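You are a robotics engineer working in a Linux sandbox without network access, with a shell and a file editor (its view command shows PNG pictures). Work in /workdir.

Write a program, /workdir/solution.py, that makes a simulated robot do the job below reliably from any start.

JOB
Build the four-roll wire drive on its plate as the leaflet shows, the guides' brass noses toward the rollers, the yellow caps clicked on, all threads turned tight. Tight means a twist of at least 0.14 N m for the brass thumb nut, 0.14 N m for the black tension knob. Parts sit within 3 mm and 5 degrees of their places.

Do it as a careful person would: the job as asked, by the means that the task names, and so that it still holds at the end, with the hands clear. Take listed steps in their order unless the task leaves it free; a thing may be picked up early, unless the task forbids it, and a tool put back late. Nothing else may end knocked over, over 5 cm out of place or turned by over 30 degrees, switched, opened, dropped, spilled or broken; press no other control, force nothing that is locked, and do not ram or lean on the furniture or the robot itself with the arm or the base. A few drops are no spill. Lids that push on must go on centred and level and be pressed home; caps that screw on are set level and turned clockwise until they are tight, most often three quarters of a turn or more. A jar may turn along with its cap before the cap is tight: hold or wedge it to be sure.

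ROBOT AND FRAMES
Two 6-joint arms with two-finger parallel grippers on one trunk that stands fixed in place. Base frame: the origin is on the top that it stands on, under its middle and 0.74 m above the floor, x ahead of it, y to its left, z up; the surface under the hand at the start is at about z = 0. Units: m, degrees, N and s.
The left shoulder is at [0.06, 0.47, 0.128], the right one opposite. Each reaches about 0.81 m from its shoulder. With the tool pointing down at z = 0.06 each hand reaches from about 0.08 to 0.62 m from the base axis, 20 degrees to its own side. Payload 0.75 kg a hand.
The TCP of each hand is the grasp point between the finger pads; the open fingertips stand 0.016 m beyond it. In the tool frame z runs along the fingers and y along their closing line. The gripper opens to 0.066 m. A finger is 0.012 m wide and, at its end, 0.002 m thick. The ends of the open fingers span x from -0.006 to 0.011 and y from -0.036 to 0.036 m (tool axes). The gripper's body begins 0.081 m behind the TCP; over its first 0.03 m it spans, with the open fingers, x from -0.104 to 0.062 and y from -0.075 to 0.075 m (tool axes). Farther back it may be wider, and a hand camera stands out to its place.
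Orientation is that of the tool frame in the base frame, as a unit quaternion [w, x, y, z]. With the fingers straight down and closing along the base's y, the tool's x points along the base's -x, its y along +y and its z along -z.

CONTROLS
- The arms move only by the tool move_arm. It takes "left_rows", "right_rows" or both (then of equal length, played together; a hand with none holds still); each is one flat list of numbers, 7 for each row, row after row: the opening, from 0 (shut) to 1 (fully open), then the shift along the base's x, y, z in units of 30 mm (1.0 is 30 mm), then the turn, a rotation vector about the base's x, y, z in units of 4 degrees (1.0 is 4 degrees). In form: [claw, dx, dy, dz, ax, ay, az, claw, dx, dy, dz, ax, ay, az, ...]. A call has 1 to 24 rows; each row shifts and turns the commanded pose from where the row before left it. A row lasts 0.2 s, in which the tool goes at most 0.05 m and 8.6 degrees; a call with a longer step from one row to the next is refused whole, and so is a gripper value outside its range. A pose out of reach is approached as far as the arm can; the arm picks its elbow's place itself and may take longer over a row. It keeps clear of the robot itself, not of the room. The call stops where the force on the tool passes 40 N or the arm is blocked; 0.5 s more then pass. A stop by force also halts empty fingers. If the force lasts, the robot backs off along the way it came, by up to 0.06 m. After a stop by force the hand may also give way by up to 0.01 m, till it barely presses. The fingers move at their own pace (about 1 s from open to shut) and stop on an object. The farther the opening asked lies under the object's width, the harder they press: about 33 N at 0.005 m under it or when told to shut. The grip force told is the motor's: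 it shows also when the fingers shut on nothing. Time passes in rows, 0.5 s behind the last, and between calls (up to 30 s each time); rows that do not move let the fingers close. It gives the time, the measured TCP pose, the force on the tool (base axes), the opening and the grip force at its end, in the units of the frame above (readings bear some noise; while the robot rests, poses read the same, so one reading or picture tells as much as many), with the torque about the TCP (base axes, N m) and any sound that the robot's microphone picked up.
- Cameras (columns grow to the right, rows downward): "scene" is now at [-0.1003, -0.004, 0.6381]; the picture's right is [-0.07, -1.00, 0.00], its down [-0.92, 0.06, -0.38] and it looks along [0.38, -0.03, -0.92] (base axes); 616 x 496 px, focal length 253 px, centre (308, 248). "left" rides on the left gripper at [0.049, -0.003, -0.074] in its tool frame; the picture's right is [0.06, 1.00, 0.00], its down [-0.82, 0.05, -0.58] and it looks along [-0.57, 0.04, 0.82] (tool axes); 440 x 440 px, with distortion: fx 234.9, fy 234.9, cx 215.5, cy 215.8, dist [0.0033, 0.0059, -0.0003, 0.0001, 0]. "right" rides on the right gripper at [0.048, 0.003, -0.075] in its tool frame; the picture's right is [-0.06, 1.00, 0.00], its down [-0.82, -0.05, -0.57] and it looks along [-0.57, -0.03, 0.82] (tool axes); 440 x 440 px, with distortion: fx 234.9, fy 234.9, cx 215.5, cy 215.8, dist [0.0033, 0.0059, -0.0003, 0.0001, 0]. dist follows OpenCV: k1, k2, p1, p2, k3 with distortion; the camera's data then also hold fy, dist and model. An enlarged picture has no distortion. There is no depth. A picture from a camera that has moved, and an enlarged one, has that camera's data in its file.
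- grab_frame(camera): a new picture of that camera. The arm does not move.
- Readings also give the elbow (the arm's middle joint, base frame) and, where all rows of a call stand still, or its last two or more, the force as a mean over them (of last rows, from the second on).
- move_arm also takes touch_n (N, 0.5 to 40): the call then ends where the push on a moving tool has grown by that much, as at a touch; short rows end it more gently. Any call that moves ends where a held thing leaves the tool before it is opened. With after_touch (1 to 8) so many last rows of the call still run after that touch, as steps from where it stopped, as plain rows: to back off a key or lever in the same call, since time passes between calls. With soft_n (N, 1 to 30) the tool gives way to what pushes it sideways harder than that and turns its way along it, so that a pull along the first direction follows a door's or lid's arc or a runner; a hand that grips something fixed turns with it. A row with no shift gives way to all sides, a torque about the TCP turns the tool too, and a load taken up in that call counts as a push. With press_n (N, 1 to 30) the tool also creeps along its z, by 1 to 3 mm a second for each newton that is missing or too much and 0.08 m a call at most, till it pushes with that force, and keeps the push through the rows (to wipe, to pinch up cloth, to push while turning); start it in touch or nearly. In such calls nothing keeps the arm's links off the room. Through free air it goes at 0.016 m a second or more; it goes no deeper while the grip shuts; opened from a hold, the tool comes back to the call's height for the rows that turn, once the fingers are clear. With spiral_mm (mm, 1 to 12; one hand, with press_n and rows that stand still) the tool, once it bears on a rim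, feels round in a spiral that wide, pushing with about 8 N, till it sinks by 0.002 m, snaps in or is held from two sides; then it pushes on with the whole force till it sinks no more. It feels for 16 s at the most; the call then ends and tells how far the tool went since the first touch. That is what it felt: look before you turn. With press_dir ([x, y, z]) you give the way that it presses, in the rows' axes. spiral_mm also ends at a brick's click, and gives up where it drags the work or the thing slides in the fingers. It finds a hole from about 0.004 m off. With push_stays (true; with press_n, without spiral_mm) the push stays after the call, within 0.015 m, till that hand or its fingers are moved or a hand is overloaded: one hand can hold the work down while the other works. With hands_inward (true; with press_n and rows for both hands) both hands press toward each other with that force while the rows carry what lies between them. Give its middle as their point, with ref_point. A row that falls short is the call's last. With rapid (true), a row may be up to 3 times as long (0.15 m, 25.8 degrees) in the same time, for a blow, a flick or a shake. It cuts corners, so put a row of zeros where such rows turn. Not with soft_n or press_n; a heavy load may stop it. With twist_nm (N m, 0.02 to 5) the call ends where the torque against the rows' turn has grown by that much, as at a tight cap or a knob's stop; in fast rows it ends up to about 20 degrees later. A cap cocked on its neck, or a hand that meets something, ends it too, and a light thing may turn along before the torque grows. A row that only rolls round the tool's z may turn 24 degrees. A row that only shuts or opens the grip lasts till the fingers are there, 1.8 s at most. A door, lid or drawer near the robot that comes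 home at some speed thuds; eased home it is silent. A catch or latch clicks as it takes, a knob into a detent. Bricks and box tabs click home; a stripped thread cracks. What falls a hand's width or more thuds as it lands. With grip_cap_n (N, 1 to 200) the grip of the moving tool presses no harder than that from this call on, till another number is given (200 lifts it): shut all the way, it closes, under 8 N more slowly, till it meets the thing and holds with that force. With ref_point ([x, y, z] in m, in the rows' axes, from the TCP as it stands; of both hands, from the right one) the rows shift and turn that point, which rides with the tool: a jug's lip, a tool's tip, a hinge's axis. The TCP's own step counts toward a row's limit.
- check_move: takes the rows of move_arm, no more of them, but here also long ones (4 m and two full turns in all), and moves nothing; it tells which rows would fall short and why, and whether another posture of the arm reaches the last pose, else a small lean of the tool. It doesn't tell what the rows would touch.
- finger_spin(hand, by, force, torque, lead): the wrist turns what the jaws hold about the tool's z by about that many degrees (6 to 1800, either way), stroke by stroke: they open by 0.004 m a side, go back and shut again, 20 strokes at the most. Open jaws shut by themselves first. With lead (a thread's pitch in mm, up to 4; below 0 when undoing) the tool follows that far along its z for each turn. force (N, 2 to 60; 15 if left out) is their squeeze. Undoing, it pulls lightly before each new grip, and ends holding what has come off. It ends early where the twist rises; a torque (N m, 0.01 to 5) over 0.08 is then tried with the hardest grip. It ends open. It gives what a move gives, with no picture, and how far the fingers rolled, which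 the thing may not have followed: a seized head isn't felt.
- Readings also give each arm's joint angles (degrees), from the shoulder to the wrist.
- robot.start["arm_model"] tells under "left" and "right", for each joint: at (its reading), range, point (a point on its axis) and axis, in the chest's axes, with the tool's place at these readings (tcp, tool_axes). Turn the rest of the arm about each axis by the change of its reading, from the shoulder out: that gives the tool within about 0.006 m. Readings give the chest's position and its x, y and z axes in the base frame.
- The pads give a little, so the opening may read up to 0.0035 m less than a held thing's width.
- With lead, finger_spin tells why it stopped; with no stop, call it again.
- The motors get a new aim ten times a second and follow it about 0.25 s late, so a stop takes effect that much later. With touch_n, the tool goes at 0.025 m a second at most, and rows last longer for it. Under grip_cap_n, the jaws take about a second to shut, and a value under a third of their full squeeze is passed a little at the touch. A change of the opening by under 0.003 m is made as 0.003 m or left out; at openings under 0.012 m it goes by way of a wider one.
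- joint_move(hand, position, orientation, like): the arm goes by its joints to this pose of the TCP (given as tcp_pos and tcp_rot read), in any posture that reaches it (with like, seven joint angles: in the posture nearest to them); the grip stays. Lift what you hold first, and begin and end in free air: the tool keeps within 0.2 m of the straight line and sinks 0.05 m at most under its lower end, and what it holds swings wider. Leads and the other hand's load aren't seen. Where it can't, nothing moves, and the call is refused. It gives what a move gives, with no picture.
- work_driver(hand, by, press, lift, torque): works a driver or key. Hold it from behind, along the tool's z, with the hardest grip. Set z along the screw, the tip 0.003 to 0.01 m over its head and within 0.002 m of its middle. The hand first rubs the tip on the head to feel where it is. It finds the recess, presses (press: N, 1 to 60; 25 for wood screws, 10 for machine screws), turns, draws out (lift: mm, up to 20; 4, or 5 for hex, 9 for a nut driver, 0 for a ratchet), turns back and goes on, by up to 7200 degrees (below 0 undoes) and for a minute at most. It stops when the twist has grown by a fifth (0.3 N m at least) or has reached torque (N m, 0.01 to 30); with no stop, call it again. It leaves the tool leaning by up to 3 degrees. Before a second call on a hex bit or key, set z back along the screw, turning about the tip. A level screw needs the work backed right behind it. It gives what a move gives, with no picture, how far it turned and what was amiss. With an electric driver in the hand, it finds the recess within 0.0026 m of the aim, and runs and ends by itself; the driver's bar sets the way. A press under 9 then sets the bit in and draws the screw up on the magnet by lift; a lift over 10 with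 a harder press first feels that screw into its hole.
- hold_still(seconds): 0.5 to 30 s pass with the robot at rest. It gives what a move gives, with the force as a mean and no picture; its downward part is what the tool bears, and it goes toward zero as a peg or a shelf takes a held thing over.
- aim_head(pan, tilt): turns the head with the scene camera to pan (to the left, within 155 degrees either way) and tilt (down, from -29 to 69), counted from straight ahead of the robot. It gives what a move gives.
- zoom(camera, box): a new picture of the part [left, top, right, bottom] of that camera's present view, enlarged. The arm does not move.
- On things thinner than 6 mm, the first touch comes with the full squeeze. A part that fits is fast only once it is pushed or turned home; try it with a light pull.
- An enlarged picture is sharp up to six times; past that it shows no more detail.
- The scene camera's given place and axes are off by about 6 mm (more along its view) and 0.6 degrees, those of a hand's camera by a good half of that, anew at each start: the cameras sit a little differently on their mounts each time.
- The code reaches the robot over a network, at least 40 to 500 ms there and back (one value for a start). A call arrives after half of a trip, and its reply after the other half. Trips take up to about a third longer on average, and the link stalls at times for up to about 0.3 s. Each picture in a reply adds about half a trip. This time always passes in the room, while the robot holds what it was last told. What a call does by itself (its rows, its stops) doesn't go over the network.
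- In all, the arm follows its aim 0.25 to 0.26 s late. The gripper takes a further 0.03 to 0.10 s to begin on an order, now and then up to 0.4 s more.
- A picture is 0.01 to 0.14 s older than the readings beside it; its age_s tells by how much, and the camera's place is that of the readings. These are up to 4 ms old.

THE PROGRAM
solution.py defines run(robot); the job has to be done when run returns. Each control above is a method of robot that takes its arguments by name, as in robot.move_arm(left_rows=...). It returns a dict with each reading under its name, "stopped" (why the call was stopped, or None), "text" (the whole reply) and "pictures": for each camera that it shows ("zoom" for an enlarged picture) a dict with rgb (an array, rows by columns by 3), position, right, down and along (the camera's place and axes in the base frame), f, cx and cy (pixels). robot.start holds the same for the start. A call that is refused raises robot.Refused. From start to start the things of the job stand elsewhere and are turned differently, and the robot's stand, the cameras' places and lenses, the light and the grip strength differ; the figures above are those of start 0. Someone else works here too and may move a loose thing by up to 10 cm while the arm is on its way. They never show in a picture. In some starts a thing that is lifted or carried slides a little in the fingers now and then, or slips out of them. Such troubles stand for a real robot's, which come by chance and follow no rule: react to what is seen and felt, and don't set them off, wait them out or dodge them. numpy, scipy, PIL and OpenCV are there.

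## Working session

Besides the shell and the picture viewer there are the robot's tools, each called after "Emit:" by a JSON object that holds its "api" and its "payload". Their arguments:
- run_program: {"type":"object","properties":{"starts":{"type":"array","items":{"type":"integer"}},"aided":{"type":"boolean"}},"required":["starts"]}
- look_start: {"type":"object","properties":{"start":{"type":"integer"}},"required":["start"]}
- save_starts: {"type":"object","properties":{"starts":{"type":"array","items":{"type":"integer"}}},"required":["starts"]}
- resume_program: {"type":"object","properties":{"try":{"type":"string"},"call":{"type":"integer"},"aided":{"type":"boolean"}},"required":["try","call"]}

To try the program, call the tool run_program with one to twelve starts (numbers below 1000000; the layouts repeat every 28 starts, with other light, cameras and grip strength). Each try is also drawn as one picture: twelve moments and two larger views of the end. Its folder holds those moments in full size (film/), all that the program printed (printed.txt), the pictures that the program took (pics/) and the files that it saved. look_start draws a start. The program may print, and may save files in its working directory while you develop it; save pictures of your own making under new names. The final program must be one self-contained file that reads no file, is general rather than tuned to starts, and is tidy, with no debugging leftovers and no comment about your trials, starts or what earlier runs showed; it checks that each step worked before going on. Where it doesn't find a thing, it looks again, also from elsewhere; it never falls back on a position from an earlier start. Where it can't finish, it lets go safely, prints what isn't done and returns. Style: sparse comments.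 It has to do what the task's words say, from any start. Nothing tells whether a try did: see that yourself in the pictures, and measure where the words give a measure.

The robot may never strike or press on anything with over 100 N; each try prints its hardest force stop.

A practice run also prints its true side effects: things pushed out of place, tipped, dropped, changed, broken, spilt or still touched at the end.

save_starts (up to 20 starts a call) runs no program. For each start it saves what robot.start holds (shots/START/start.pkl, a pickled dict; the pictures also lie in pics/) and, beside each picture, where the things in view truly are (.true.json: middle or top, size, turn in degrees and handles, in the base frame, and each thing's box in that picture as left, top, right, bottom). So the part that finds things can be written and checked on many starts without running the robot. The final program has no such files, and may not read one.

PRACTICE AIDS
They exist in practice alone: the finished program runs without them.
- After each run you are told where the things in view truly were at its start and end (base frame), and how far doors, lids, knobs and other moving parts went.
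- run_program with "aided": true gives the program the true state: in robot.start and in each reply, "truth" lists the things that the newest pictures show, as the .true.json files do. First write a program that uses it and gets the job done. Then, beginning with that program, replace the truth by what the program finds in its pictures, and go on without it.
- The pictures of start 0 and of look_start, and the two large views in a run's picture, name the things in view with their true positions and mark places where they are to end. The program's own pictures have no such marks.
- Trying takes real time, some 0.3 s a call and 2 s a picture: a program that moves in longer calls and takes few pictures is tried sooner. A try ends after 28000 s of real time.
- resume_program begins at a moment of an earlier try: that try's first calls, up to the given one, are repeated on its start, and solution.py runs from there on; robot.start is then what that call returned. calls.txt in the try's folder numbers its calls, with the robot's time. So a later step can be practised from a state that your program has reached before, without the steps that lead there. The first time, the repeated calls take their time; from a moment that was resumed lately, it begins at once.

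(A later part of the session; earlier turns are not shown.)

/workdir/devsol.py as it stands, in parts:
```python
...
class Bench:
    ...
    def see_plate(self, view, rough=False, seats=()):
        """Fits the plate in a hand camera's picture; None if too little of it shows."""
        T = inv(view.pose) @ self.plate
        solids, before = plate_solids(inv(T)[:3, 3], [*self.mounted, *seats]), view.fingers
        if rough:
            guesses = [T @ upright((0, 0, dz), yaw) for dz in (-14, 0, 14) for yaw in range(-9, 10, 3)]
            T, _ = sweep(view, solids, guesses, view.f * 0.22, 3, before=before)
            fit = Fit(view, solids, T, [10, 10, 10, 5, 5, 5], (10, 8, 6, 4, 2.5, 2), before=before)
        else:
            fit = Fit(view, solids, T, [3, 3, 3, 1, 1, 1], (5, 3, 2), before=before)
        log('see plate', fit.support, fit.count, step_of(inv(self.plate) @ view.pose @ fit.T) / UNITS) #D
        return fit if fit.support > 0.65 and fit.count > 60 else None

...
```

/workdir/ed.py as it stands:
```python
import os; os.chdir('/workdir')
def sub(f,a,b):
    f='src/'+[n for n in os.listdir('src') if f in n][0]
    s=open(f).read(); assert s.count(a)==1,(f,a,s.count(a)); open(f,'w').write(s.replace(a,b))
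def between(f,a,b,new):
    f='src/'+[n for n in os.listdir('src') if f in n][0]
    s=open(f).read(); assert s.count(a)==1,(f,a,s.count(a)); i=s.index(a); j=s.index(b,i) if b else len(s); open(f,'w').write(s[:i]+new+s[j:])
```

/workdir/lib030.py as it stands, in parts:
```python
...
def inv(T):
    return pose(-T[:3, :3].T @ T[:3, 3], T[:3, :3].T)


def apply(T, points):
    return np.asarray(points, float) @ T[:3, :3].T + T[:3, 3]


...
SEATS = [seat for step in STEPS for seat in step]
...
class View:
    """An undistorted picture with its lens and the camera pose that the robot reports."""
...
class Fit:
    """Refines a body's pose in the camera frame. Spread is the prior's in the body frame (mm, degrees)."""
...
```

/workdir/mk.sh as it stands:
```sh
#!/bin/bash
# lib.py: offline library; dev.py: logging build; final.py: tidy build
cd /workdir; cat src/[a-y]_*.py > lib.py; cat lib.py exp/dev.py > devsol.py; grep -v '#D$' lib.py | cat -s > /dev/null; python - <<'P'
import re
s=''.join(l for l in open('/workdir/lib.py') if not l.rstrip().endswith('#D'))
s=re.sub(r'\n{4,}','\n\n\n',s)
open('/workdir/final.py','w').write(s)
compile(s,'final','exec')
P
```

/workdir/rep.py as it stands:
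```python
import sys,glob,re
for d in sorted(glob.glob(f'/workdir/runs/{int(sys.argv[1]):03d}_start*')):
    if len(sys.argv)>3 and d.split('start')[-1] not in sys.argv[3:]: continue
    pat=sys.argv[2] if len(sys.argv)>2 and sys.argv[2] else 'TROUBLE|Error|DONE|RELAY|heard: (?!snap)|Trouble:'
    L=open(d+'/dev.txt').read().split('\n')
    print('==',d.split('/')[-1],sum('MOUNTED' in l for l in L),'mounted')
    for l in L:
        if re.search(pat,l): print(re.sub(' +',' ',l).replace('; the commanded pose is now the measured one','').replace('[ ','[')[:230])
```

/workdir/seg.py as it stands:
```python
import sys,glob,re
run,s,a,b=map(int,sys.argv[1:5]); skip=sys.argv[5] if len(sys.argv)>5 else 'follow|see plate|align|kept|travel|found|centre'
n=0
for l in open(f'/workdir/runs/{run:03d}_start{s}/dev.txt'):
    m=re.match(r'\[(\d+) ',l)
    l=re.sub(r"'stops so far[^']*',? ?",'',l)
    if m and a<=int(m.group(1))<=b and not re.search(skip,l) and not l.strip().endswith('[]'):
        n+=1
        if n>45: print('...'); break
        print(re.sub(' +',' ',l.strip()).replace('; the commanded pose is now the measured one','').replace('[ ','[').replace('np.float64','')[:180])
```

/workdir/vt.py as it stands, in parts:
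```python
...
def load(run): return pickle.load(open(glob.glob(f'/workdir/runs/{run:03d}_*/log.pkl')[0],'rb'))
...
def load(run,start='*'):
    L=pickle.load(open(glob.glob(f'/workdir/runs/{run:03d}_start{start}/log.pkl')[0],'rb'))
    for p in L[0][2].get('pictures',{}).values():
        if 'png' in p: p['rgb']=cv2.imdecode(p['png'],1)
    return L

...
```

```bash
cd /workdir && cat > t53.py <<'P'
from vt import *
import sys
from multiprocessing import Pool
V=[([3,3,3,1,1,1],(5,3,2)),([1,1,1,.3,.3,.3],(8,5,3,2)),([.7,.7,.4,.2,.2,.2],(8,5,3,2)),([.5,.5,.25,.12,.12,.12],(8,5,3,2))]
def go(s):
  R=[]
  for s,i,k,rgb,f,c,P,fing,plate,solids in pickle.load(open(f'/tmp/plates{s}.pkl','rb')):
    v=View(dict(rgb=rgb,f=f,cx=c[0]+.5,cy=c[1]+.5,right=[1,0,0],down=[0,1,0],along=[0,0,1],position=[0,0,0])); T=inv(P)@plate
    def at(f): return np.r_[apply(inv(plate)@P@f.T,(*SEATS[k].at,SEATS[k].entry))-(*SEATS[k].at,SEATS[k].entry),f.support,f.count]
    R.append((s,k,i,np.array([at(Fit(v,solids,T,sp,re_,before=fing)) for sp,re_ in V])))
  return R
R=sum(Pool(2).map(go,(21,23,14,22)),[])
S=[]
for s in (21,23,14,22):
  for k in range(18):
    A=np.array([r[3] for r in R if r[:2]==(s,k)])[:-1]; m=np.median(A,0); sd=np.abs(A-m)[...,:3].max(0); S.append(sd)
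    if s in (21,22) : print(s,k,*[f'| {m[v,3]:.2f} {m[v,4]:3.0f} {m[v,0]:4.1f} {m[v,1]:4.1f} {m[v,2]:4.1f} ±{np.hypot(*sd[v,:2]):.1f} {sd[v,2]:.1f}' for v in range(len(V))])
S=np.array(S); print(S.mean(0)); print(S.max(0))
P
python t53.py
```

```text
21 0 | 1.00 193  0.5 -0.3 -0.0 ±0.4 0.4 | 1.00 194  0.5 -0.2 -0.0 ±0.4 0.3 | 1.00 195  0.4 -0.2 -0.0 ±0.4 0.2 | 1.00 195  0.4 -0.1  0.0 ±0.4 0.1
21 1 | 0.98 193  0.2 -0.4  0.0 ±0.4 0.4 | 0.98 191  0.3 -0.3  0.1 ±0.3 0.2 | 0.98 193  0.3 -0.3  0.1 ±0.3 0.1 | 0.98 193  0.3 -0.3  0.1 ±0.3 0.1
21 2 | 0.99 145  0.8  0.3 -0.4 ±0.3 0.1 | 0.99 144  0.7  0.2 -0.1 ±0.3 0.1 | 0.99 143  0.7  0.2 -0.0 ±0.3 0.1 | 0.99 143  0.6  0.3  0.0 ±0.3 0.0
21 3 | 0.97 128  0.7  0.6  0.3 ±0.3 0.3 | 0.97 127  0.7  0.6  0.3 ±0.3 0.2 | 0.97 126  0.7  0.5  0.2 ±0.3 0.2 | 0.97 126  0.7  0.5  0.2 ±0.3 0.1
21 4 | 0.96 146  0.9  0.6  0.1 ±0.4 0.1 | 0.96 146  0.9  0.7  0.1 ±0.4 0.1 | 0.96 146  0.9  0.7  0.1 ±0.4 0.1 | 0.97 146  0.9  0.7  0.1 ±0.4 0.1
21 5 | 0.98  53  2.1 -1.2 -0.7 ±0.5 0.4 | 0.95  52  1.2 -1.3  0.7 ±0.8 0.7 | 0.93  52  1.4 -1.3  0.4 ±0.3 0.1 | 0.90  49  1.4 -1.2  0.3 ±0.3 0.0
21 6 | 0.98 194  0.1  0.2  0.0 ±0.3 0.6 | 0.98 194  0.2  0.2  0.3 ±0.3 0.4 | 0.97 194  0.2  0.2  0.2 ±0.4 0.3 | 0.97 195  0.2  0.2  0.2 ±0.4 0.2
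21 7 | 0.85 105  2.0 -2.0 -0.8 ±1.4 0.5 | 0.98 121  1.6 -2.5 -0.3 ±0.3 0.3 | 0.98 121  1.5 -2.4 -0.1 ±0.3 0.2 | 0.88 109  1.3 -2.3  0.1 ±0.5 0.2
21 8 | 0.98 126  0.8 -1.6  0.1 ±0.3 0.1 | 0.98 126  0.8 -1.6  0.2 ±0.3 0.2 | 0.98 126  0.8 -1.6  0.2 ±0.3 0.1 | 0.98 126  0.8 -1.6  0.2 ±0.3 0.1
21 9 | 1.00  84  0.5 -0.2  0.3 ±0.3 0.3 | 1.00  84  0.7 -0.2  0.1 ±0.3 0.2 | 1.00  85  0.7 -0.2  0.1 ±0.3 0.1 | 1.00  84  0.7 -0.2  0.1 ±0.3 0.1
21 10 | 0.90  57  0.2 -0.5  0.1 ±0.4 0.6 | 0.90  56  0.4 -0.4  0.3 ±0.3 0.2 | 0.90  56  0.4 -0.4  0.1 ±0.3 0.1 | 0.90  56  0.4 -0.4  0.1 ±0.3 0.0
21 11 | 0.91  52 -2.3 -0.0  5.8 ±2.2 5.8 | 0.87  50 -0.1  1.0  0.2 ±0.2 0.1 | 0.87  50 -0.1  1.0  0.1 ±0.3 0.0 | 0.87  50 -0.0  1.0  0.1 ±0.3 0.0
21 12 | 0.95 124  0.5  0.1  0.2 ±0.4 0.6 | 0.95 124  0.6  0.1  0.3 ±0.4 0.2 | 0.95 124  0.6  0.2  0.2 ±0.4 0.1 | 0.95 125  0.6  0.2  0.1 ±0.4 0.1
21 13 | 0.96 109  1.1 -1.2  0.4 ±0.6 0.8 | 0.96 111  1.0 -1.1  0.6 ±0.3 0.2 | 0.96 110  1.1 -1.1  0.4 ±0.3 0.1 | 0.96 111  1.2 -1.1  0.3 ±0.3 0.1
21 14 | 0.96  90  0.6 -0.2 -0.1 ±0.2 0.2 | 0.96  90  0.6 -0.2  0.1 ±0.1 0.1 | 0.96  90  0.6 -0.1  0.1 ±0.1 0.1 | 0.96  90  0.6 -0.1  0.1 ±0.1 0.0
21 15 | 0.96  88  1.0 -0.6 -0.2 ±0.2 0.1 | 0.95  89  0.7 -0.4  0.2 ±0.2 0.1 | 0.95  89  0.7 -0.4  0.1 ±0.3 0.1 | 0.96  89  0.7 -0.4  0.1 ±0.3 0.0
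21 16 | 0.91  42  0.6  0.2  0.2 ±0.2 0.2 | 0.91  42  0.6  0.2  0.1 ±0.2 0.1 | 0.91  42  0.6  0.2  0.0 ±0.2 0.0 | 0.91  41  0.6  0.2  0.0 ±0.2 0.0
21 17 | 0.89  39  0.4 -1.2 -0.2 ±0.5 2.9 | 0.89  39  0.5 -1.1 -0.3 ±0.2 0.0 | 0.89  39  0.5 -1.1 -0.1 ±0.2 0.0 | 0.86  38  0.4 -1.1 -0.1 ±0.1 0.0
22 0 | 0.99 208 -0.3 -0.0 -0.2 ±0.2 0.1 | 0.99 208 -0.2 -0.1 -0.1 ±0.2 0.1 | 0.99 208 -0.2 -0.1 -0.1 ±0.2 0.1 | 0.99 208 -0.2 -0.1 -0.0 ±0.2 0.0
22 1 | 0.99 203 -0.4 -0.3 -0.2 ±0.3 0.3 | 0.99 202 -0.4 -0.3 -0.1 ±0.3 0.2 | 0.99 202 -0.3 -0.3 -0.0 ±0.3 0.2 | 0.99 201 -0.3 -0.3 -0.0 ±0.3 0.1
22 2 | 0.98 168 -0.4 -0.1 -0.1 ±0.3 0.2 | 0.98 167 -0.4 -0.1  0.0 ±0.3 0.2 | 0.97 167 -0.4 -0.1  0.1 ±0.3 0.1 | 0.97 167 -0.4 -0.1  0.1 ±0.3 0.1
22 3 | 0.98 133  0.5  0.3 -0.4 ±0.3 0.2 | 0.98 133  0.5  0.3 -0.4 ±0.3 0.2 | 0.98 132  0.4  0.2 -0.3 ±0.3 0.2 | 0.98 131  0.4  0.2 -0.2 ±0.3 0.1
22 4 | 0.99 144 -0.2  0.3  0.5 ±0.3 0.3 | 0.99 145 -0.2  0.3  0.5 ±0.3 0.2 | 0.99 146 -0.2  0.2  0.3 ±0.3 0.1 | 0.99 145 -0.1  0.2  0.2 ±0.3 0.1
22 5 | 0.97  95 -0.5 -0.1  0.2 ±0.5 0.3 | 0.97  94 -0.5 -0.1  0.2 ±0.4 0.1 | 0.97  94 -0.4 -0.1  0.1 ±0.4 0.1 | 0.97  94 -0.3 -0.1  0.1 ±0.3 0.1
22 6 | 0.97 115 -0.4  0.5 -0.1 ±0.3 0.2 | 0.97 116 -0.4  0.5 -0.2 ±0.3 0.2 | 0.97 116 -0.5  0.5 -0.1 ±0.3 0.1 | 0.97 116 -0.5  0.5 -0.1 ±0.3 0.1
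22 7 | 0.97 125 -0.5  0.0  0.3 ±0.2 0.1 | 0.97 126 -0.5  0.0  0.2 ±0.2 0.1 | 0.97 126 -0.5  0.0  0.1 ±0.2 0.1 | 0.97 126 -0.5  0.0  0.1 ±0.2 0.1
22 8 | 1.00 107 -0.1  0.1 -0.1 ±0.3 0.2 | 0.99 108 -0.2  0.2 -0.2 ±0.3 0.1 | 1.00 108 -0.2  0.2 -0.2 ±0.3 0.1 | 1.00 107 -0.2  0.2 -0.1 ±0.3 0.1
22 9 | 1.00  88 -0.3  0.4  0.4 ±0.1 0.1 | 1.00  87 -0.2  0.3  0.2 ±0.2 0.1 | 1.00  88 -0.1  0.3  0.1 ±0.2 0.1 | 1.00  87 -0.1  0.3  0.0 ±0.1 0.0
22 10 | 0.87  58  0.2 -0.3  0.2 ±4.0 4.3 | 0.86  57  0.1 -0.2  0.2 ±0.2 0.3 | 0.86  58  0.1 -0.3  0.1 ±0.3 0.2 | 0.86  58  0.2 -0.3  0.1 ±0.3 0.1
22 11 | 0.92  88 -1.0  0.2  0.4 ±0.3 0.2 | 0.92  87 -1.0  0.1  0.3 ±0.3 0.2 | 0.92  88 -0.8 -0.0  0.2 ±0.3 0.2 | 0.91  86 -0.7 -0.1  0.0 ±0.3 0.1
22 12 | 0.96 110 -0.8  0.3  0.1 ±0.4 1.0 | 0.96 109 -0.6  0.1  0.1 ±0.3 0.3 | 0.96 109 -0.5  0.1  0.0 ±0.3 0.1 | 0.96 109 -0.5  0.1 -0.0 ±0.3 0.1
22 13 | 0.95 116 -0.1  0.3 -0.3 ±0.4 0.2 | 0.95 116 -0.0  0.4 -0.1 ±0.3 0.2 | 0.95 116 -0.0  0.4 -0.1 ±0.3 0.1 | 0.95 116 -0.0  0.4 -0.1 ±0.3 0.1
22 14 | 1.00  50 -0.3  0.1  0.1 ±0.2 0.1 | 1.00  49 -0.2  0.1  0.1 ±0.1 0.1 | 1.00  47 -0.1  0.1  0.0 ±0.1 0.0 | 1.00  48 -0.1  0.1  0.0 ±0.1 0.0
22 15 | 0.95  88  0.2  0.2 -0.3 ±0.2 0.3 | 0.95  88  0.1  0.3 -0.0 ±0.1 0.3 | 0.95  88  0.1  0.3 -0.0 ±0.2 0.1 | 0.95  88  0.1  0.3  0.0 ±0.3 0.1
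22 16 | 0.88  37  0.5 -0.3 -0.1 ±0.8 3.0 | 0.85  35  0.5 -0.3  0.1 ±0.3 0.0 | 0.85  35  0.5 -0.3  0.0 ±0.3 0.0 | 0.85  35  0.5 -0.2  0.0 ±0.2 0.0
22 17 | 0.94  44  0.3  0.3 -0.4 ±0.2 0.1 | 0.93  43  0.2  0.3 -0.0 ±0.2 0.0 | 0.93  43  0.2  0.2  0.0 ±0.2 0.0 | 0.93  43  0.2  0.2  0.0 ±0.2 0.0
[[0.36 0.31 0.65]
 [0.2  0.2  0.18]
 [0.2  0.2  0.1 ]
 [0.2  0.21 0.07]]
[[2.72 2.95 5.78]
 [0.74 0.69 0.72]
 [0.33 0.67 0.36]
 [0.33 0.76 0.24]]
```

```bash
cd /workdir && python - <<'P'
from ed import *
sub('bench',"fit = Fit(view, solids, T, [3, 3, 3, 1, 1, 1], (5, 3, 2), before=before)","fit = Fit(view, solids, T, [0.7, 0.7, 0.4, 0.2, 0.2, 0.2], (8, 5, 3, 2), before=before)")
sub('bench',"fit.support > 0.65 and fit.count > 60 else None","fit.support > 0.65 and fit.count > (60 if rough else 28) else None")
P
./mk.sh && cp devsol.py solution.py && python seg.py 27 15 0 2000 'follow|travel|found' | grep -B24 -m1 'could not be lined' | cut -c1-140
```

```text
(no output)
```

Emit:
{"api": "run_program", "payload": {"starts": [24,25,26,27,43,49]}}

```text
start 24: the program ran to its end; ended at 714 s after 323 calls; force stops 0; side effects: none; picture: runs/031_start24/film.png
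truly, at the start (base frame, m): cream drive gear middle [0.345, 0.208, 0.011], turned 31.0 degrees; black hub gear middle [0.057, 0.328, 0.011], turned -167.0 degrees; red feed roller middle [0.402, -0.276, 0.006], turned -168.0 degrees; black hub gear middle [0.124, 0.236, 0.011], turned 45.0 degrees; red feed roller middle [0.322, -0.438, 0.006], turned 167.0 degrees; black hub gear middle [0.174, -0.01, 0.011], turned -132.0 degrees; green pressure roller middle [0.4, -0.198, 0.006], turned 59.0 degrees; black hub gear middle [0.155, 0.058, 0.011], turned -57.0 degrees; green pressure roller middle [0.212, -0.417, 0.006], turned 39.0 degrees; blue inlet guide middle [0.215, 0.257, 0.016], turned 90.0 degrees; white middle guide middle [0.371, 0.068, 0.016], turned -14.0 degrees; orange outlet guide middle [0.338, 0.325, 0.016], turned -76.0 degrees; brass thumb nut middle [0.214, -0.318, 0.015], turned 1.0 degrees; brass thumb nut middle [0.096, -0.262, 0.015], turned -77.0 degrees; yellow axle cap middle [0.484, -0.435, 0.007], turned -138.0 degrees; yellow axle cap middle [0.356, -0.373, 0.007], turned 17.0 degrees
truly, at the end (base frame, m): cream drive gear middle [0.228, -0.08, 0.055], turned 1.0 degrees; black hub gear middle [0.055, 0.327, 0.011], turned -164.0 degrees; red feed roller middle [0.402, -0.276, 0.006], turned -168.0 degrees; black hub gear middle [0.246, -0.118, 0.055], turned 75.0 degrees; red feed roller middle [0.322, -0.438, 0.006], turned 167.0 degrees; black hub gear middle [0.284, -0.042, 0.055], turned -104.0 degrees; green pressure roller middle [0.4, -0.198, 0.006], turned 59.0 degrees; black hub gear middle [0.246, -0.042, 0.055], turned -118.0 degrees; green pressure roller middle [0.212, -0.417, 0.006], turned 39.0 degrees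; blue inlet guide middle [0.215, 0.257, 0.016], turned 90.0 degrees; white middle guide middle [0.371, 0.068, 0.016], turned -14.0 degrees; orange outlet guide middle [0.338, 0.325, 0.016], turned -76.0 degrees; brass thumb nut middle [0.214, -0.318, 0.015], turned 1.0 degrees; brass thumb nut middle [0.096, -0.262, 0.015], turned -77.0 degrees; yellow axle cap middle [0.484, -0.435, 0.007], turned -138.0 degrees; yellow axle cap middle [0.356, -0.373, 0.007], turned 17.0 degrees
Stopped: the fingers missed the black hub gear. Not done: black hub gear (rear right), red feed roller (front left), red feed roller (front right), green pressure roller (rear left), green pressure roller (rear right), white middle guide (middle), blue inlet guide (left), orange outlet guide (right), yellow axle cap (rear left), yellow axle cap (rear right), brass thumb nut (front left), brass thumb nut (front right), black tension knob (left), black tension knob (right).

start 25: the program ran to its end; ended at 1420 s after 863 calls; force stops 0; side effects: none; picture: runs/031_start25/film.png
truly, at the start (base frame, m): cream drive gear middle [0.385, 0.248, 0.011], turned 122.0 degrees; black hub gear middle [0.308, 0.34, 0.011], turned 86.0 degrees; red feed roller middle [0.452, -0.373, 0.006], turned 75.0 degrees; black hub gear middle [0.036, 0.169, 0.011], turned -167.0 degrees; red feed roller middle [0.224, -0.18, 0.006], turned -155.0 degrees; black hub gear middle [0.363, 0.127, 0.011], turned -76.0 degrees; green pressure roller middle [0.23, -0.313, 0.006], turned 132.0 degrees; black hub gear middle [0.507, 0.208, 0.011], turned -108.0 degrees; green pressure roller middle [0.439, -0.124, 0.006], turned -36.0 degrees; blue inlet guide middle [0.468, 0.312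, 0.016], turned 155.0 degrees; white middle guide middle [0.139, 0.238, 0.016], turned -34.0 degrees; orange outlet guide middle [0.151, 0.296, 0.016], turned 108.0 degrees; brass thumb nut middle [0.179, -0.002, 0.015], turned -56.0 degrees; brass thumb nut middle [0.463, -0.038, 0.015], turned 27.0 degrees; yellow axle cap middle [0.331, -0.147, 0.007], turned 38.0 degrees; yellow axle cap middle [0.449, -0.234, 0.007], turned -16.0 degrees
truly, at the end (base frame, m): cream drive gear middle [0.228, 0.02, 0.055], turned 77.0 degrees; black hub gear middle [0.246, 0.058, 0.055], turned 24.0 degrees; red feed roller middle [0.246, -0.018, 0.06], turned -135.0 degrees; red feed roller middle [0.247, 0.059, 0.06], turned 174.0 degrees; black hub gear middle [0.284, -0.018, 0.055], turned -95.0 degrees; green pressure roller middle [0.284, -0.017, 0.06], turned 116.0 degrees; black hub gear middle [0.284, 0.058, 0.055], turned 173.0 degrees; green pressure roller middle [0.284, 0.058, 0.06], turned -67.0 degrees; blue inlet guide middle [0.265, 0.095, 0.058], turned -90.0 degrees; white middle guide middle [0.265, 0.02, 0.058], turned -90.0 degrees; orange outlet guide middle [0.265, -0.056, 0.058], turned -90.0 degrees; brass thumb nut middle [0.246, 0.058, 0.081], turned -114.0 degrees; brass thumb nut middle [0.246, -0.018, 0.081], turned 12.0 degrees; yellow axle cap middle [0.284, -0.018, 0.073], turned 23.0 degrees; yellow axle cap middle [0.284, 0.058, 0.074], turned 179.0 degrees; black tension knob middle [0.319, 0.106, 0.084], turned 116.0 degrees
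The wire drive is built.

start 26: the program ran to its end; ended at 1342 s after 870 calls; force stops 0; side effects: none; picture: runs/031_start26/film.png
truly, at the start (base frame, m): cream drive gear middle [0.194, 0.106, 0.011], turned -7.0 degrees; black hub gear middle [0.257, -0.269, 0.011], turned 175.0 degrees; red feed roller middle [0.363, -0.296, 0.006], turned -26.0 degrees; black hub gear middle [0.415, -0.005, 0.011], turned -42.0 degrees; red feed roller middle [0.052, -0.189, 0.006], turned 60.0 degrees; black hub gear middle [0.132, 0.2, 0.011], turned 33.0 degrees; green pressure roller middle [0.085, -0.101, 0.006], turned 179.0 degrees; black hub gear middle [0.118, 0.351, 0.011], turned -15.0 degrees; green pressure roller middle [0.54, -0.403, 0.006], turned 68.0 degrees; blue inlet guide middle [0.482, 0.221, 0.016], turned 57.0 degrees; white middle guide middle [0.382, 0.208, 0.016], turned 159.0 degrees; orange outlet guide middle [0.312, 0.128, 0.016], turned 146.0 degrees; brass thumb nut middle [0.149, -0.181, 0.015], turned 50.0 degrees; brass thumb nut middle [0.336, -0.494, 0.015], turned 32.0 degrees; yellow axle cap middle [0.222, -0.506, 0.007], turned -90.0 degrees; yellow axle cap middle [0.407, -0.387, 0.007], turned 110.0 degrees
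truly, at the end (base frame, m): cream drive gear middle [0.228, -0.08, 0.055], turned -6.0 degrees; black hub gear middle [0.246, -0.042, 0.055], turned 177.0 degrees; red feed roller middle [0.246, -0.042, 0.06], turned -26.0 degrees; black hub gear middle [0.246, -0.118, 0.055], turned -14.0 degrees; red feed roller middle [0.245, -0.118, 0.06], turned 105.0 degrees; black hub gear middle [0.284, -0.042, 0.055], turned 78.0 degrees; green pressure roller middle [0.284, -0.117, 0.06], turned 165.0 degrees; black hub gear middle [0.284, -0.118, 0.055], turned -23.0 degrees; green pressure roller middle [0.284, -0.042, 0.06], turned 83.0 degrees; blue inlet guide middle [0.265, -0.005, 0.058], turned -90.0 degrees; white middle guide middle [0.265, -0.08, 0.058], turned 90.0 degrees; orange outlet guide middle [0.265, -0.155, 0.058], turned -90.0 degrees; brass thumb nut middle [0.246, -0.118, 0.081], turned 83.0 degrees; brass thumb nut middle [0.246, -0.042, 0.081], turned 94.0 degrees; yellow axle cap middle [0.284, -0.118, 0.073], turned -16.0 degrees; yellow axle cap middle [0.284, -0.042, 0.074], turned 156.0 degrees
The wire drive is built.

start 27: the program ran to its end; ended at 1234 s after 818 calls; force stops 0; side effects: none; picture: runs/031_start27/film.png
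truly, at the start (base frame, m): cream drive gear middle [0.295, 0.26, 0.011], turned -54.0 degrees; black hub gear middle [0.161, -0.035, 0.011], turned 57.0 degrees; red feed roller middle [0.42, -0.182, 0.006], turned -71.0 degrees; black hub gear middle [0.276, 0.123, 0.011], turned 18.0 degrees; red feed roller middle [0.228, -0.441, 0.006], turned -127.0 degrees; black hub gear middle [0.446, 0.088, 0.011], turned -78.0 degrees; green pressure roller middle [0.464, -0.292, 0.006], turned 40.0 degrees; black hub gear middle [0.19, 0.17, 0.011], turned 117.0 degrees; green pressure roller middle [0.385, -0.466, 0.006], turned 87.0 degrees; blue inlet guide middle [0.38, 0.16, 0.016], turned -33.0 degrees; white middle guide middle [0.316, 0.188, 0.016], turned -55.0 degrees; orange outlet guide middle [0.509, 0.28, 0.016], turned -59.0 degrees; brass thumb nut middle [0.387, -0.341, 0.015], turned 158.0 degrees; brass thumb nut middle [0.25, -0.322, 0.015], turned -74.0 degrees; yellow axle cap middle [0.475, -0.141, 0.007], turned -106.0 degrees; yellow axle cap middle [0.387, 0.107, 0.007], turned 75.0 degrees
truly, at the end (base frame, m): cream drive gear middle [0.278, -0.03, 0.055], turned -70.0 degrees; black hub gear middle [0.296, 0.008, 0.055], turned 28.0 degrees; red feed roller middle [0.296, 0.008, 0.06], turned -43.0 degrees; black hub gear middle [0.296, -0.068, 0.055], turned 34.0 degrees; red feed roller middle [0.297, -0.068, 0.06], turned -168.0 degrees; black hub gear middle [0.334, -0.068, 0.055], turned -33.0 degrees; green pressure roller middle [0.333, 0.007, 0.06], turned 44.0 degrees; black hub gear middle [0.334, 0.008, 0.055], turned 134.0 degrees; green pressure roller middle [0.334, -0.068, 0.06], turned 117.0 degrees; blue inlet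 guide middle [0.315, 0.046, 0.058], turned -90.0 degrees; white middle guide middle [0.315, -0.03, 0.058], turned -89.0 degrees; orange outlet guide middle [0.315, -0.106, 0.058], turned -90.0 degrees; brass thumb nut middle [0.296, 0.008, 0.081], turned -153.0 degrees; brass thumb nut middle [0.296, -0.068, 0.081], turned -57.0 degrees; yellow axle cap middle [0.334, 0.008, 0.074], turned -106.0 degrees; yellow axle cap middle [0.334, -0.068, 0.074], turned 120.0 degrees
The wire drive is built.

start 43: the program ran to its end; ended at 2832 s after 1437 calls; force stops 0; side effects: none; picture: runs/031_start43/film.png
truly, at the start (base frame, m): cream drive gear middle [0.399, 0.107, 0.011], turned 95.0 degrees; black hub gear middle [0.178, 0.182, 0.011], turned 28.0 degrees; red feed roller middle [0.04, 0.132, 0.006], turned -52.0 degrees; black hub gear middle [0.248, 0.201, 0.011], turned -106.0 degrees; red feed roller middle [0.123, -0.282, 0.006], turned 21.0 degrees; black hub gear middle [0.201, 0.323, 0.011], turned 39.0 degrees; green pressure roller middle [0.329, -0.08, 0.006], turned -169.0 degrees; black hub gear middle [0.036, 0.27, 0.011], turned 11.0 degrees; green pressure roller middle [0.308, -0.342, 0.006], turned -94.0 degrees; blue inlet guide middle [0.036, 0.345, 0.016], turned 125.0 degrees; white middle guide middle [0.391, 0.229, 0.016], turned -125.0 degrees; orange outlet guide middle [0.259, 0.435, 0.016], turned 102.0 degrees; brass thumb nut middle [0.065, -0.192, 0.015], turned 47.0 degrees; brass thumb nut middle [0.419, -0.078, 0.015], turned 27.0 degrees; yellow axle cap middle [0.362, -0.33, 0.007], turned -151.0 degrees; yellow axle cap middle [0.211, -0.162, 0.007], turned -111.0 degrees
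truly, at the end (base frame, m): cream drive gear middle [0.178, 0.02, 0.055], turned 93.0 degrees; black hub gear middle [0.196, -0.018, 0.055], turned 57.0 degrees; red feed roller middle [0.196, -0.018, 0.06], turned -70.0 degrees; black hub gear middle [0.196, 0.058, 0.055], turned -139.0 degrees; red feed roller middle [0.196, 0.057, 0.06], turned -25.0 degrees; black hub gear middle [0.234, 0.058, 0.055], turned 55.0 degrees; green pressure roller middle [0.234, -0.018, 0.06], turned 56.0 degrees; black hub gear middle [0.234, -0.018, 0.055], turned 166.0 degrees; green pressure roller middle [0.234, 0.057, 0.06], turned -95.0 degrees; blue inlet guide middle [0.215, 0.095, 0.058], turned -90.0 degrees; white middle guide middle [0.215, 0.02, 0.058], turned -90.0 degrees; orange outlet guide middle [0.215, -0.056, 0.058], turned -90.0 degrees; brass thumb nut middle [0.196, 0.058, 0.081], turned 65.0 degrees; brass thumb nut middle [0.196, -0.018, 0.081], turned 27.0 degrees; yellow axle cap middle [0.234, 0.058, 0.073], turned -107.0 degrees; yellow axle cap middle [0.234, -0.018, 0.073], turned -18.0 degrees
The wire drive is built.

start 49: the program ran to its end; ended at 2140 s after 942 calls; force stops 0; side effects: none; picture: runs/031_start49/film.png
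truly, at the start (base frame, m): cream drive gear middle [0.191, 0.135, 0.011], turned -101.0 degrees; black hub gear middle [0.409, 0.218, 0.011], turned -93.0 degrees; red feed roller middle [0.202, -0.14, 0.006], turned -62.0 degrees; black hub gear middle [0.449, 0.447, 0.011], turned -110.0 degrees; red feed roller middle [0.187, -0.253, 0.006], turned 131.0 degrees; black hub gear middle [0.341, 0.461, 0.011], turned -36.0 degrees; green pressure roller middle [0.357, -0.14, 0.006], turned 120.0 degrees; black hub gear middle [0.348, 0.351, 0.011], turned 101.0 degrees; green pressure roller middle [0.477, -0.275, 0.006], turned 66.0 degrees; blue inlet guide middle [0.437, 0.154, 0.016], turned -142.0 degrees; white middle guide middle [0.074, 0.253, 0.016], turned 162.0 degrees; orange outlet guide middle [0.325, 0.248, 0.016], turned 111.0 degrees; brass thumb nut middle [0.26, -0.363, 0.015], turned -174.0 degrees; brass thumb nut middle [0.162, -0.327, 0.015], turned -153.0 degrees; yellow axle cap middle [0.481, -0.038, 0.007], turned -90.0 degrees; yellow axle cap middle [0.5, -0.106, 0.007], turned -170.0 degrees
truly, at the end (base frame, m): cream drive gear middle [0.278, 0.07, 0.055], turned -85.0 degrees; black hub gear middle [0.334, 0.108, 0.055], turned -137.0 degrees; red feed roller middle [0.296, 0.108, 0.06], turned -32.0 degrees; black hub gear middle [0.296, 0.108, 0.055], turned 163.0 degrees; red feed roller middle [0.296, 0.032, 0.06], turned -105.0 degrees; black hub gear middle [0.334, 0.032, 0.055], turned -1.0 degrees; green pressure roller middle [0.334, 0.032, 0.06], turned 105.0 degrees; black hub gear middle [0.296, 0.032, 0.055], turned 89.0 degrees; green pressure roller middle [0.333, 0.108, 0.06], turned 5.0 degrees; blue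 inlet guide middle [0.315, 0.146, 0.058], turned -90.0 degrees; white middle guide middle [0.315, 0.07, 0.058], turned 90.0 degrees; orange outlet guide middle [0.315, -0.005, 0.058], turned -90.0 degrees; brass thumb nut middle [0.296, 0.108, 0.081], turned -99.0 degrees; brass thumb nut middle [0.296, 0.032, 0.081], turned -149.0 degrees; yellow axle cap middle [0.334, 0.032, 0.073], turned -75.0 degrees; yellow axle cap middle [0.334, 0.108, 0.073], turned -125.0 degrees
The wire drive is built.
```

```bash
cd /workdir && python rep.py 31 'TROUBLE|Error|RELAY|UNSEEN|REFUSED|TWISTS' 24 25 26 27 43 49 | cut -c1-190 | head -150
```

```text
== 031_start24 4 mounted
[142 277] TROUBLE black hub gear (rear left) the fingers missed the black hub gear
[193 380] TROUBLE black hub gear (rear right) the fingers missed the black hub gear
[208 420] TROUBLE black hub gear (rear right) the fingers missed the black hub gear
[224 460] TROUBLE black hub gear (rear right) the fingers missed the black hub gear
[240 500] TROUBLE black hub gear (rear right) the fingers missed the black hub gear
[255 538] TROUBLE black hub gear (rear right) the fingers missed the black hub gear
[270 577] TROUBLE black hub gear (rear right) the fingers missed the black hub gear
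[283 615] TROUBLE black hub gear (rear right) the fingers missed the black hub gear
[298 653] TROUBLE black hub gear (rear right) the fingers missed the black hub gear
[312 690] TROUBLE black hub gear (rear right) the fingers missed the black hub gear
== 031_start25 18 mounted
[160 0] RELAY left [135. 165. 10.9] False 285 0
[581 909] TWISTS [0.13 0.19 0.22 0.23 0.26] [0.4 -4.1 4.9] 22.5
[597 0] RELAY right [225. -150. 14.5] False 60 10
[675 1076] TWISTS [0.17 0.19 0.2 0.26 0.26] [0.6 -1.3 -0.4] 22.5
[748 1213] TWISTS [0.2 0.24 0.25] [0.1 -0.9 3.1] 27.5
[785 1272] TROUBLE black tension knob (right) the black tension knob (right) did not catch its thread
[857 1408] TWISTS [0.21 0.22 0.23 0.22 0.32] [3.3 3.3 0.9] 27.2
== 031_start26 18 mounted
[154 245] TROUBLE black hub gear (rear right) the fingers missed the black hub gear
[196 312] TROUBLE black hub gear (rear right) the black hub gear (rear right) could not be lined up
[222 337] TROUBLE black hub gear (rear right) the black hub gear (rear right) could not be lined up
[224 340] RELAY left [150. 90. 10.9] False 315 -20
[632 924] TWISTS [0.18 0.15 0.21 0.19 0.27 0.18 0.26] [1.5 -0.9 0.5] 22.7
[706 1052] TWISTS [0.23 0.24 0.27] [2.4 2.8 2.4] 22.7
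[789 1199] TWISTS [0.25 0.25 0.3 ] [0.5 -2.7 0.9] 27.5
[864 1332] TWISTS [0.2 0.25 0.2 0.23] [-0.6 -0.1 1.6] 27.4
== 031_start27 18 mounted
[581 813] TWISTS [0.17 0.09 0.17 0.15 0.2 0.22 0.25 0.22] [-1.1 -2.7 -0.2] 22.6
[654 937] TWISTS [0.18 0.19 0.22 0.25 0.26] [0.3 -0.7 0.9] 22.6
[734 1084] TWISTS [0.17 0.25 0.31] [-1.5 1.3 0.7] 27.0
[812 1224] TWISTS [0.21 0.22 0.21 0.24 0.35] [-1.6 -2.9 0.1] 27.6
== 031_start43 18 mounted
[167 303] TROUBLE black hub gear (rear right) the left arm did not get there: stopped in row 5 (left hand): the held thing left the tool
[184 0] UNSEEN black hub gear [-42.3 272.57 21.61] 0.79
[191 415] RELAY left [105. 180. 18.92] True 180 135
[203 476] TROUBLE black hub gear (rear right) the right arm did not get there: out of reach
[257 737] TROUBLE black hub gear (rear right) the left arm did not get there: stopped in row 7 (left hand): the held thing left the tool
[475 0] TROUBLE white middle guide (middle) the white middle guide (middle) did not go home
[514 0] TROUBLE white middle guide (middle) the white middle guide (middle) did not go home
[516 1143] RELAY left [360. 120. 16.] False 180 0
[631 1315] TROUBLE orange outlet guide (right) the orange outlet guide (right) could not be lined up
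[657 1345] TROUBLE orange outlet guide (right) the orange outlet guide (right) could not be lined up
[659 1348] RELAY left [360. 120. 16.] False 180 0
[698 1409] TROUBLE orange outlet guide (right) the orange outlet guide (right) could not be lined up
[724 1439] TROUBLE orange outlet guide (right) the orange outlet guide (right) could not be lined up
[726 1442] RELAY left [150. 195. 16.] False 180 10
[766 1508] TROUBLE orange outlet guide (right) the orange outlet guide (right) could not be lined up
[792 1538] TROUBLE orange outlet guide (right) the orange outlet guide (right) could not be lined up
[794 1541] RELAY left [90. 180. 16.] False 180 0
[833 1608] TROUBLE orange outlet guide (right) the orange outlet guide (right) could not be lined up
[859 1639] TROUBLE orange outlet guide (right) the orange outlet guide (right) could not be lined up
[861 1642] RELAY left [345. -60. 16.] False 180 10
[944 1776] TROUBLE yellow axle cap (rear left) the yellow axle cap (rear left) could not be lined up
[973 1820] TROUBLE yellow axle cap (rear right) the right arm did not get there: stopped in row 6 (right hand): the held thing left the tool
[990 1875] RELAY right [345. -120. 6.42] True 300 180
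[1003 1937] RELAY right [270. -150. 6.42] True 285 180
[1021 2007] RELAY right [195. -165. 12.93] True 0 -133
[1039 2074] RELAY right [135. -150. 6.5] False 135 47
[1046 2098] TROUBLE yellow axle cap (rear right) no grasp suits the yellow axle cap (rear right)
[1152 2296] TWISTS [0.15 0.17 0.21 0.24 0.23] [0.5 -2.7 0.3] 22.6
[1233 2452] TWISTS [0.19 0.16 0.23 0.22 0.21 0.42] [0.4 -1.7 -0.7] 22.6
[1276 2516] TROUBLE black tension knob (left) the black tension knob (left) could not be lined up
[1347 2653] TWISTS [0.2 0.23 0.25] [-0.8 0.8 -0.8] 27.3
[1431 2819] TWISTS [0.16 0.17 0.2 0.2 0.47] [0.4 -0.5 -0.1] 27.3
== 031_start49 18 mounted
[153 298] TROUBLE black hub gear (rear right) the left arm did not get there: stopped in row 5 (left hand): the held thing left the tool
[171 383] RELAY left [90. -150. 18.92] True 180 135
[207 0] TROUBLE black hub gear (rear right) the hand did not get over the black hub gear
[219 709] RELAY right [90. 150. 10.9] False 120 50
[251 0] TROUBLE black hub gear (rear right) the black hub gear (rear right) did not go onto its peg
[313 894] TROUBLE red feed roller (front right) the right arm did not get there: stopped in row 6 (right hand): the held thing left the tool
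[426 1091] TROUBLE white middle guide (middle) the left arm did not get there: stopped in row 5 (left hand): the held thing left the tool
[534 0] RELAY right [180. 0. 6.5] False 90 0
[628 0] RELAY right [180. 0. 14.5] False 90 0
[703 1639] TWISTS [0.19 0.28 0.21] [0.1 -0.3 -0.1] 23.0
[789 1810] TWISTS [0.19 0.18 0.15 0.07 0.15 0.2 0.23 0.18 0.2 0.18 0.13 0.08 0.13 0.2 ] [3.5 6.6 6. ] 22.8
[861 1971] TWISTS [0.15 0.2 0.24 0.25] [0.9 -0.2 3.1] 27.7
[936 2126] TWISTS [0.16 0.25 0.22 0.25] [-0.3 -1.4 -0.1] 27.6
```

```bash
cd /workdir && python seg.py 31 24 128 143 'travel|found' | cut -c1-230; echo ...; python seg.py 31 24 180 225 'travel|found|follow' | cut -c1-200; echo; python seg.py 31 26 145 155 'travel|found|follow' | cut -c1-200
```

```text
[128 0] hold kept 0.63 0.76
[128 0] hold 7 0.65 336 [1.69 0.15 -1.51 0.4 -1.05 3.29] width 21.2
[129 0] see plate 1.0 139 [-0.38 -0.13 0.04 -0.02 -0.16 -0. ]
[129 0] PRESSED 4 2 [-0.21 -0.2 2.29 0.4 0.71 0.14] [-1.5 1.4 -0.8]
[131 259] follow left 4 q [71. 44. 49. 5. 71. -3.] way [0. -1. -1. -1. 1. 1.] lag [0.12 2.34 0.87 0.22 -0.17 -0.17] dq [-0.02 0.22 0.13 0.17 -0.19 0.02] err [-0.31 -0.19 -2.89]
[132 0] see plate 1.0 153 [-0.3 -0.21 0.24 -0.03 -0.11 0.05]
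[132 0] INSPECT black hub gear (front right) 0.85
[132 0] MOUNTED black hub gear (front right)
[133 0] plan black hub gear (rear left) left [60.24 328.38 -0.03] pick 270 -10 12.0 38.0
[134 266] follow left 21 q [89. -25. 147. 3. 70. 1.] way [1. 1. 1. -1. -1. 1.] lag [-0.07 0.29 -0.21 0.3 0.1 -0.43] dq [0.07 0.31 -0.13 0.22 -0.19 -0.24] err [-0.86 -1.15 -0.38]
[136 0] plan black hub gear (rear left) left [60.59 329.29 0.03] pick 270 -10 12.0 38.0
[137 270] follow left 5 q [88. -19. 152. 3. 59. 0.] way [-1. 1. 1. -1. -1. -1.] lag [-0.05 0.08 0.06 0.36 0.01 -0.38] dq [-0.5 -0.01 0.18 0.25 -0.26 -0.65] err [0.47 0.28 -0.71]
[138 0] at part 0.66 0.96 [60.26 329.49 -0.45] [-0.33 0.2 -0.48]
[138 0] centre [-0.54 -0.14 -3.67]
[139 273] follow left 1 q [88. -18. 152. 3. 58. 1.] way [0. 1. 0. 1. -1. 0.] lag [-0.02 -0.27 0.51 -0.15 0.02 -0.03] dq [0.15 -0.36 -0.06 -0.02 -0.21 0.35] err [-0.23 -1.72 0.9 ]
[139 273] centre [0.36 1.77 -0.79]
[140 274] follow left 1 q [88. -18. 152. 3. 58. 1.] way [0. 1. 0. -1. 1. 0.] lag [-0. 0.34 0.48 0.3 -0.31 -0.13] dq [0.01 0.36 -0.03 0.15 -0.3 -0.1 ] err [-0.43 -0.64 -0.97]
[140 274] centre [0.43 0.61 1.04]
[141 276] follow left 1 q [88. -18. 152. 3. 58. 1.] way [0. -1. 0. -1. 1. 0.] lag [0.01 1.01 0.44 0.35 -0.48 -0.03] dq [0.02 0.33 -0.03 0.18 -0.36 0.1 ] err [-0.51 -0.92 -0.94]
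[141 276] centre [0.55 0.93 0.94]
[142 277] gripped 34.0 27.0
[142 277] TROUBLE black hub gear (rear left) the fingers missed the black hub gear
...
[182 0] see plate 0.97 207 [0.8 -0.82 -0.21 -0.07 -0.03 -0.09]
[182 0] INSPECT black hub gear (rear left) 0.77
[182 0] MOUNTED black hub gear (rear left)
[183 0] plan black hub gear (rear right) left [59.81 328.64 -0.02] pick 270 -20 12.0 38.0
[188 0] plan black hub gear (rear right) left [59.57 328.99 -0.12] pick 270 -20 12.0 38.0
[190 0] at part 0.72 0.96 [59.56 328.84 -1.43] [-0.01 -0.15 -1.31]
[190 0] centre [0.98 -0.96 -5.66]
[191 378] centre [0.98 1.18 -0.3 ]
[192 379] centre [0.86 0.85 -0.11]
[193 380] gripped 34.0 26.3
[193 380] TROUBLE black hub gear (rear right) the fingers missed the black hub gear
[200 0] bore 1.1 712.51
[200 0] bore 1.0 782.02
[200 0] bore 0.99 844.87
[200 0] bore 1.0 782.03
[200 0] bore 0.99 844.82
[200 0] bore 1.09 712.49
[200 0] bore 0.99 782.04
[200 0] bore 0.98 844.85
[200 0] bore 0.99 782.08
[200 0] bore 0.98 844.83
[201 0] plan black hub gear (rear right) left [59.26 328.69 -0.01] pick 270 -20 12.0 38.0
[204 0] plan black hub gear (rear right) left [58.92 329. -0.32] pick 270 -20 12.0 38.0
[206 0] at part 0.73 0.96 [58.94 328.53 -1.76] [0.01 -0.47 -1.44]
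[206 0] centre [0.43 -0.58 -5.12]
[207 418] centre [0.54 0.38 0.81]
[208 420] gripped 34.2 26.9
[208 420] TROUBLE black hub gear (rear right) the fingers missed the black hub gear
[215 0] bore 1.08 712.51
[215 0] bore 1.0 782.03
[215 0] bore 0.99 844.88
[215 0] bore 0.99 844.83
[215 0] bore 1.0 782.03
[215 0] bore 1.11 712.48
[215 0] bore 0.99 782.06
[215 0] bore 0.99 844.86
[215 0] bore 0.99 844.82
[215 0] bore 0.99 782.07
[216 0] plan black hub gear (rear right) left [58.61 328.81 -0.03] pick 270 -30 12.0 38.0
[219 0] plan black hub gear (rear right) left [58.19 328.8 -0.18] pick 270 -30 12.0 38.0
[221 0] at part 0.84 0.88 [58.43 329.12 -3.52] [0.24 0.32 -3.34]
[221 0] centre [0.13 0.35 -6.77]
[222 457] centre [0.47 0.55 1.07]
[223 458] centre [0.27 0.67 0.97]
[224 460] gripped 34.2 26.9
...

[146 0] see plate 0.99 118 [0.42 0.68 0.08 -0.02 0.02 0.01]
[146 0] INSPECT black hub gear (rear left) 0.96
[146 0] MOUNTED black hub gear (rear left)
[147 0] plan black hub gear (rear right) left [120.48 352.23 -0.03] pick 300 -20 12.0 38.0
[150 0] plan black hub gear (rear right) left [118.53 350.8 -0.13] pick 300 -20 12.0 38.0
[152 0] at part 0.69 0.99 [118.86 350.55 -1.42] [0.33 -0.25 -1.29]
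[152 0] centre [-0.19 0.27 -5.65]
[153 244] centre [-0.43 0.86 -0.64]
[154 245] gripped 34.0 33.0
[154 245] TROUBLE black hub gear (rear right) the fingers missed the black hub gear
```

```bash
cd /workdir && python seg.py 31 43 604 632 'travel|found' | cut -c1-220
```

```text
[604 1277] gripped 12.5 33.1
[605 1279] follow left 4 q [10. -23. 144. -0. 59. 114.] way [-1. -1. -1. 1. 1. -1.] lag [0.63 0.58 1.22 0.09 -0.14 0.45] dq [0.43 -0.38 0.48 0.39 0.1 0.22] err [-3.36 -2.09 -0.88]
[606 0] hold kept 0.0 None
[606 0] hold 1 0.65 214 [0.55 -0.21 0.05 -0.06 1.18 -0.15] width 12.5
[608 1288] follow left 31 q [74. 42. 51. -1. 84. -15.] way [1. -1. 1. 1. -1. -1.] lag [-0.27 1.54 0.64 -0.21 0.04 0.35] dq [0.11 -0.47 0.62 0.05 -0.11 0.01] err [-1.6 1.3 1.22]
[609 0] hold kept 0.45 0.65
[609 0] hold 1 0.66 220 [0.57 -0.26 -0.22 0.27 1.46 0.58] width 12.5
[610 0] see plate 0.93 82 [2.35 -0.41 0.5 -0.06 -0.12 0.05]
[610 0] align [3.94 0.77] 10.53 -0.47
[611 1291] follow left 1 q [74. 43. 51. -1. 84. -15.] way [0. 1. 0. -1. 0. -1.] lag [0.1 0.64 0.62 0.18 0.35 0.37] dq [-0.1 -0.12 0.72 0.08 0.04 0.03] err [-0.06 2.93 -2.68]
[612 0] see plate 0.92 71 [2.42 -0.42 0.54 -0.06 -0.13 0. ]
[612 0] align [0.25 -1.21] 2.59 0.03
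[613 1293] follow left 1 q [74. 43. 51. -1. 84. -15.] way [0. 0. 0. 0. -1. 0.] lag [0.08 1.2 0.6 0.03 -0.02 -0.06] dq [-0.11 -0.56 1.02 0.07 -0.15 -0.02] err [-0.05 3.05 -0.02]
[614 0] see plate 0.92 72 [2.42 -0.4 0.52 -0.06 -0.12 0.01]
[614 0] align [-0.01 -1.36] 2.68 0.04
[615 1296] follow left 3 q [74. 43. 51. -1. 84. -15.] way [0. 0. 0. 1. -1. 0.] lag [0.06 1.21 0.55 -0.28 -0.14 -0.06] dq [-0.09 -0.55 1.01 -0.03 -0.25 0.01] err [0.27 2.75 0.03]
[616 0] see plate 0.92 72 [2.36 -0.46 0.52 -0.06 -0.12 0.01]
[616 0] align [-0.23 -1.26] 2.82 0.02
[617 1298] follow left 3 q [74. 43. 51. -1. 85. -15.] way [0. 0. 0. 1. -1. 0.] lag [0.04 1.22 0.46 -0.32 0.01 -0.06] dq [-0.1 -0.55 0.95 -0.07 -0.06 -0. ] err [0.38 3.21 0.31]
[618 0] see plate 0.92 73 [2.16 -0.58 0.49 -0.06 -0.12 -0.01]
[618 0] align [-0.11 -1.77] 3.23 -0.02
[619 1301] follow left 3 q [74. 44. 51. -1. 84. -15.] way [0. 0. 0. 1. -1. 0.] lag [0.06 1.25 0.4 -0.38 -0.22 0.04] dq [-0.09 -0.57 1.06 -0.12 -0.28 0.08] err [0.52 2.87 -0.06]
[620 0] see plate 0.92 73 [2.14 -0.55 0.48 -0.06 -0.11 -0. ]
[620 0] align [-0.24 -1.5 ] 3.2 -0.05
[621 1303] follow left 3 q [74. 44. 50. -1. 85. -15.] way [0. 0. 0. 1. -1. 0.] lag [0.06 1.25 0.36 -0.23 0.12 0.04] dq [-0.07 -0.56 0.99 0.05 0.1 0.05] err [-0.48 3.72 0.17]
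[622 0] see plate 0.92 70 [2.29 -0.3 0.46 -0.05 -0.11 0.01]
[622 0] align [0.8 -3.12] 3.43 -0.07
[623 1305] follow left 1 q [74. 44. 50. -1. 85. -15.] way [0. 0. 0. 0. -1. 0.] lag [0.04 1.27 0.29 -0.04 -0.04 -0.06] dq [-0.06 -0.43 0.76 0.05 -0.08 -0.04] err [-0.25 2.35 0.15]
[624 0] see plate 0.92 72 [2.36 -0.38 0.5 -0.05 -0.12 0.01]
[624 0] align [0.26 -1.84] 3.44 -0.06
[625 1308] follow left 1 q [74. 44. 50. -1. 84. -15.] way [0. 0. 0. 0. -1. 0.] lag [0.04 1.28 0.3 -0.04 -0.32 -0.06] dq [-0.05 -0.47 0.87 0.06 -0.34 -0.02] err [-0.25 1.78 -0.04]
[626 0] see plate 0.92 73 [2.27 -0.37 0.48 -0.05 -0.11 -0. ]
[626 0] align [0. -1.44] 3.36 -0.08
[627 1310] follow left 3 q [74. 44. 51. -1. 85. -15.] way [0. 0. 0. 1. -1. 0.] lag [0.02 1.33 0.42 -0.38 -0.07 -0.06] dq [-0.06 -0.42 0.96 -0.1 -0.05 -0.03] err [0.03 3.35 -1.05]
[628 0] see plate 0.93 74 [2.4 -0.28 0.48 -0.04 -0.11 0. ]
[628 0] align [0.05 -3.31] 2.57 -0.06
[629 1313] follow left 3 q [74. 44. 50. -1. 84. -15.] way [0. 0. 0. 1. -1. 0.] lag [0. 1.32 0.36 -0.24 -0.18 -0.06] dq [-0.04 -0.42 0.74 0.05 -0.15 0.03] err [-0.3 1.98 0.1 ]
[630 0] see plate 0.92 71 [2.33 -0.37 0.5 -0.05 -0.12 0.01]
[630 0] align [0.31 -2.14] 2.79 -0.07
[631 1315] follow left 1 q [74. 44. 50. -1. 84. -15.] way [0. 0. 0. 0. -1. 0.] lag [-0. 1.34 0.29 -0.04 -0.2 -0.06] dq [-0.05 -0.39 0.71 0.09 -0.15 0.02] err [-0.38 1.85 0.07]
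[631 1315] TROUBLE orange outlet guide (right) the orange outlet guide (right) could not be lined up
```

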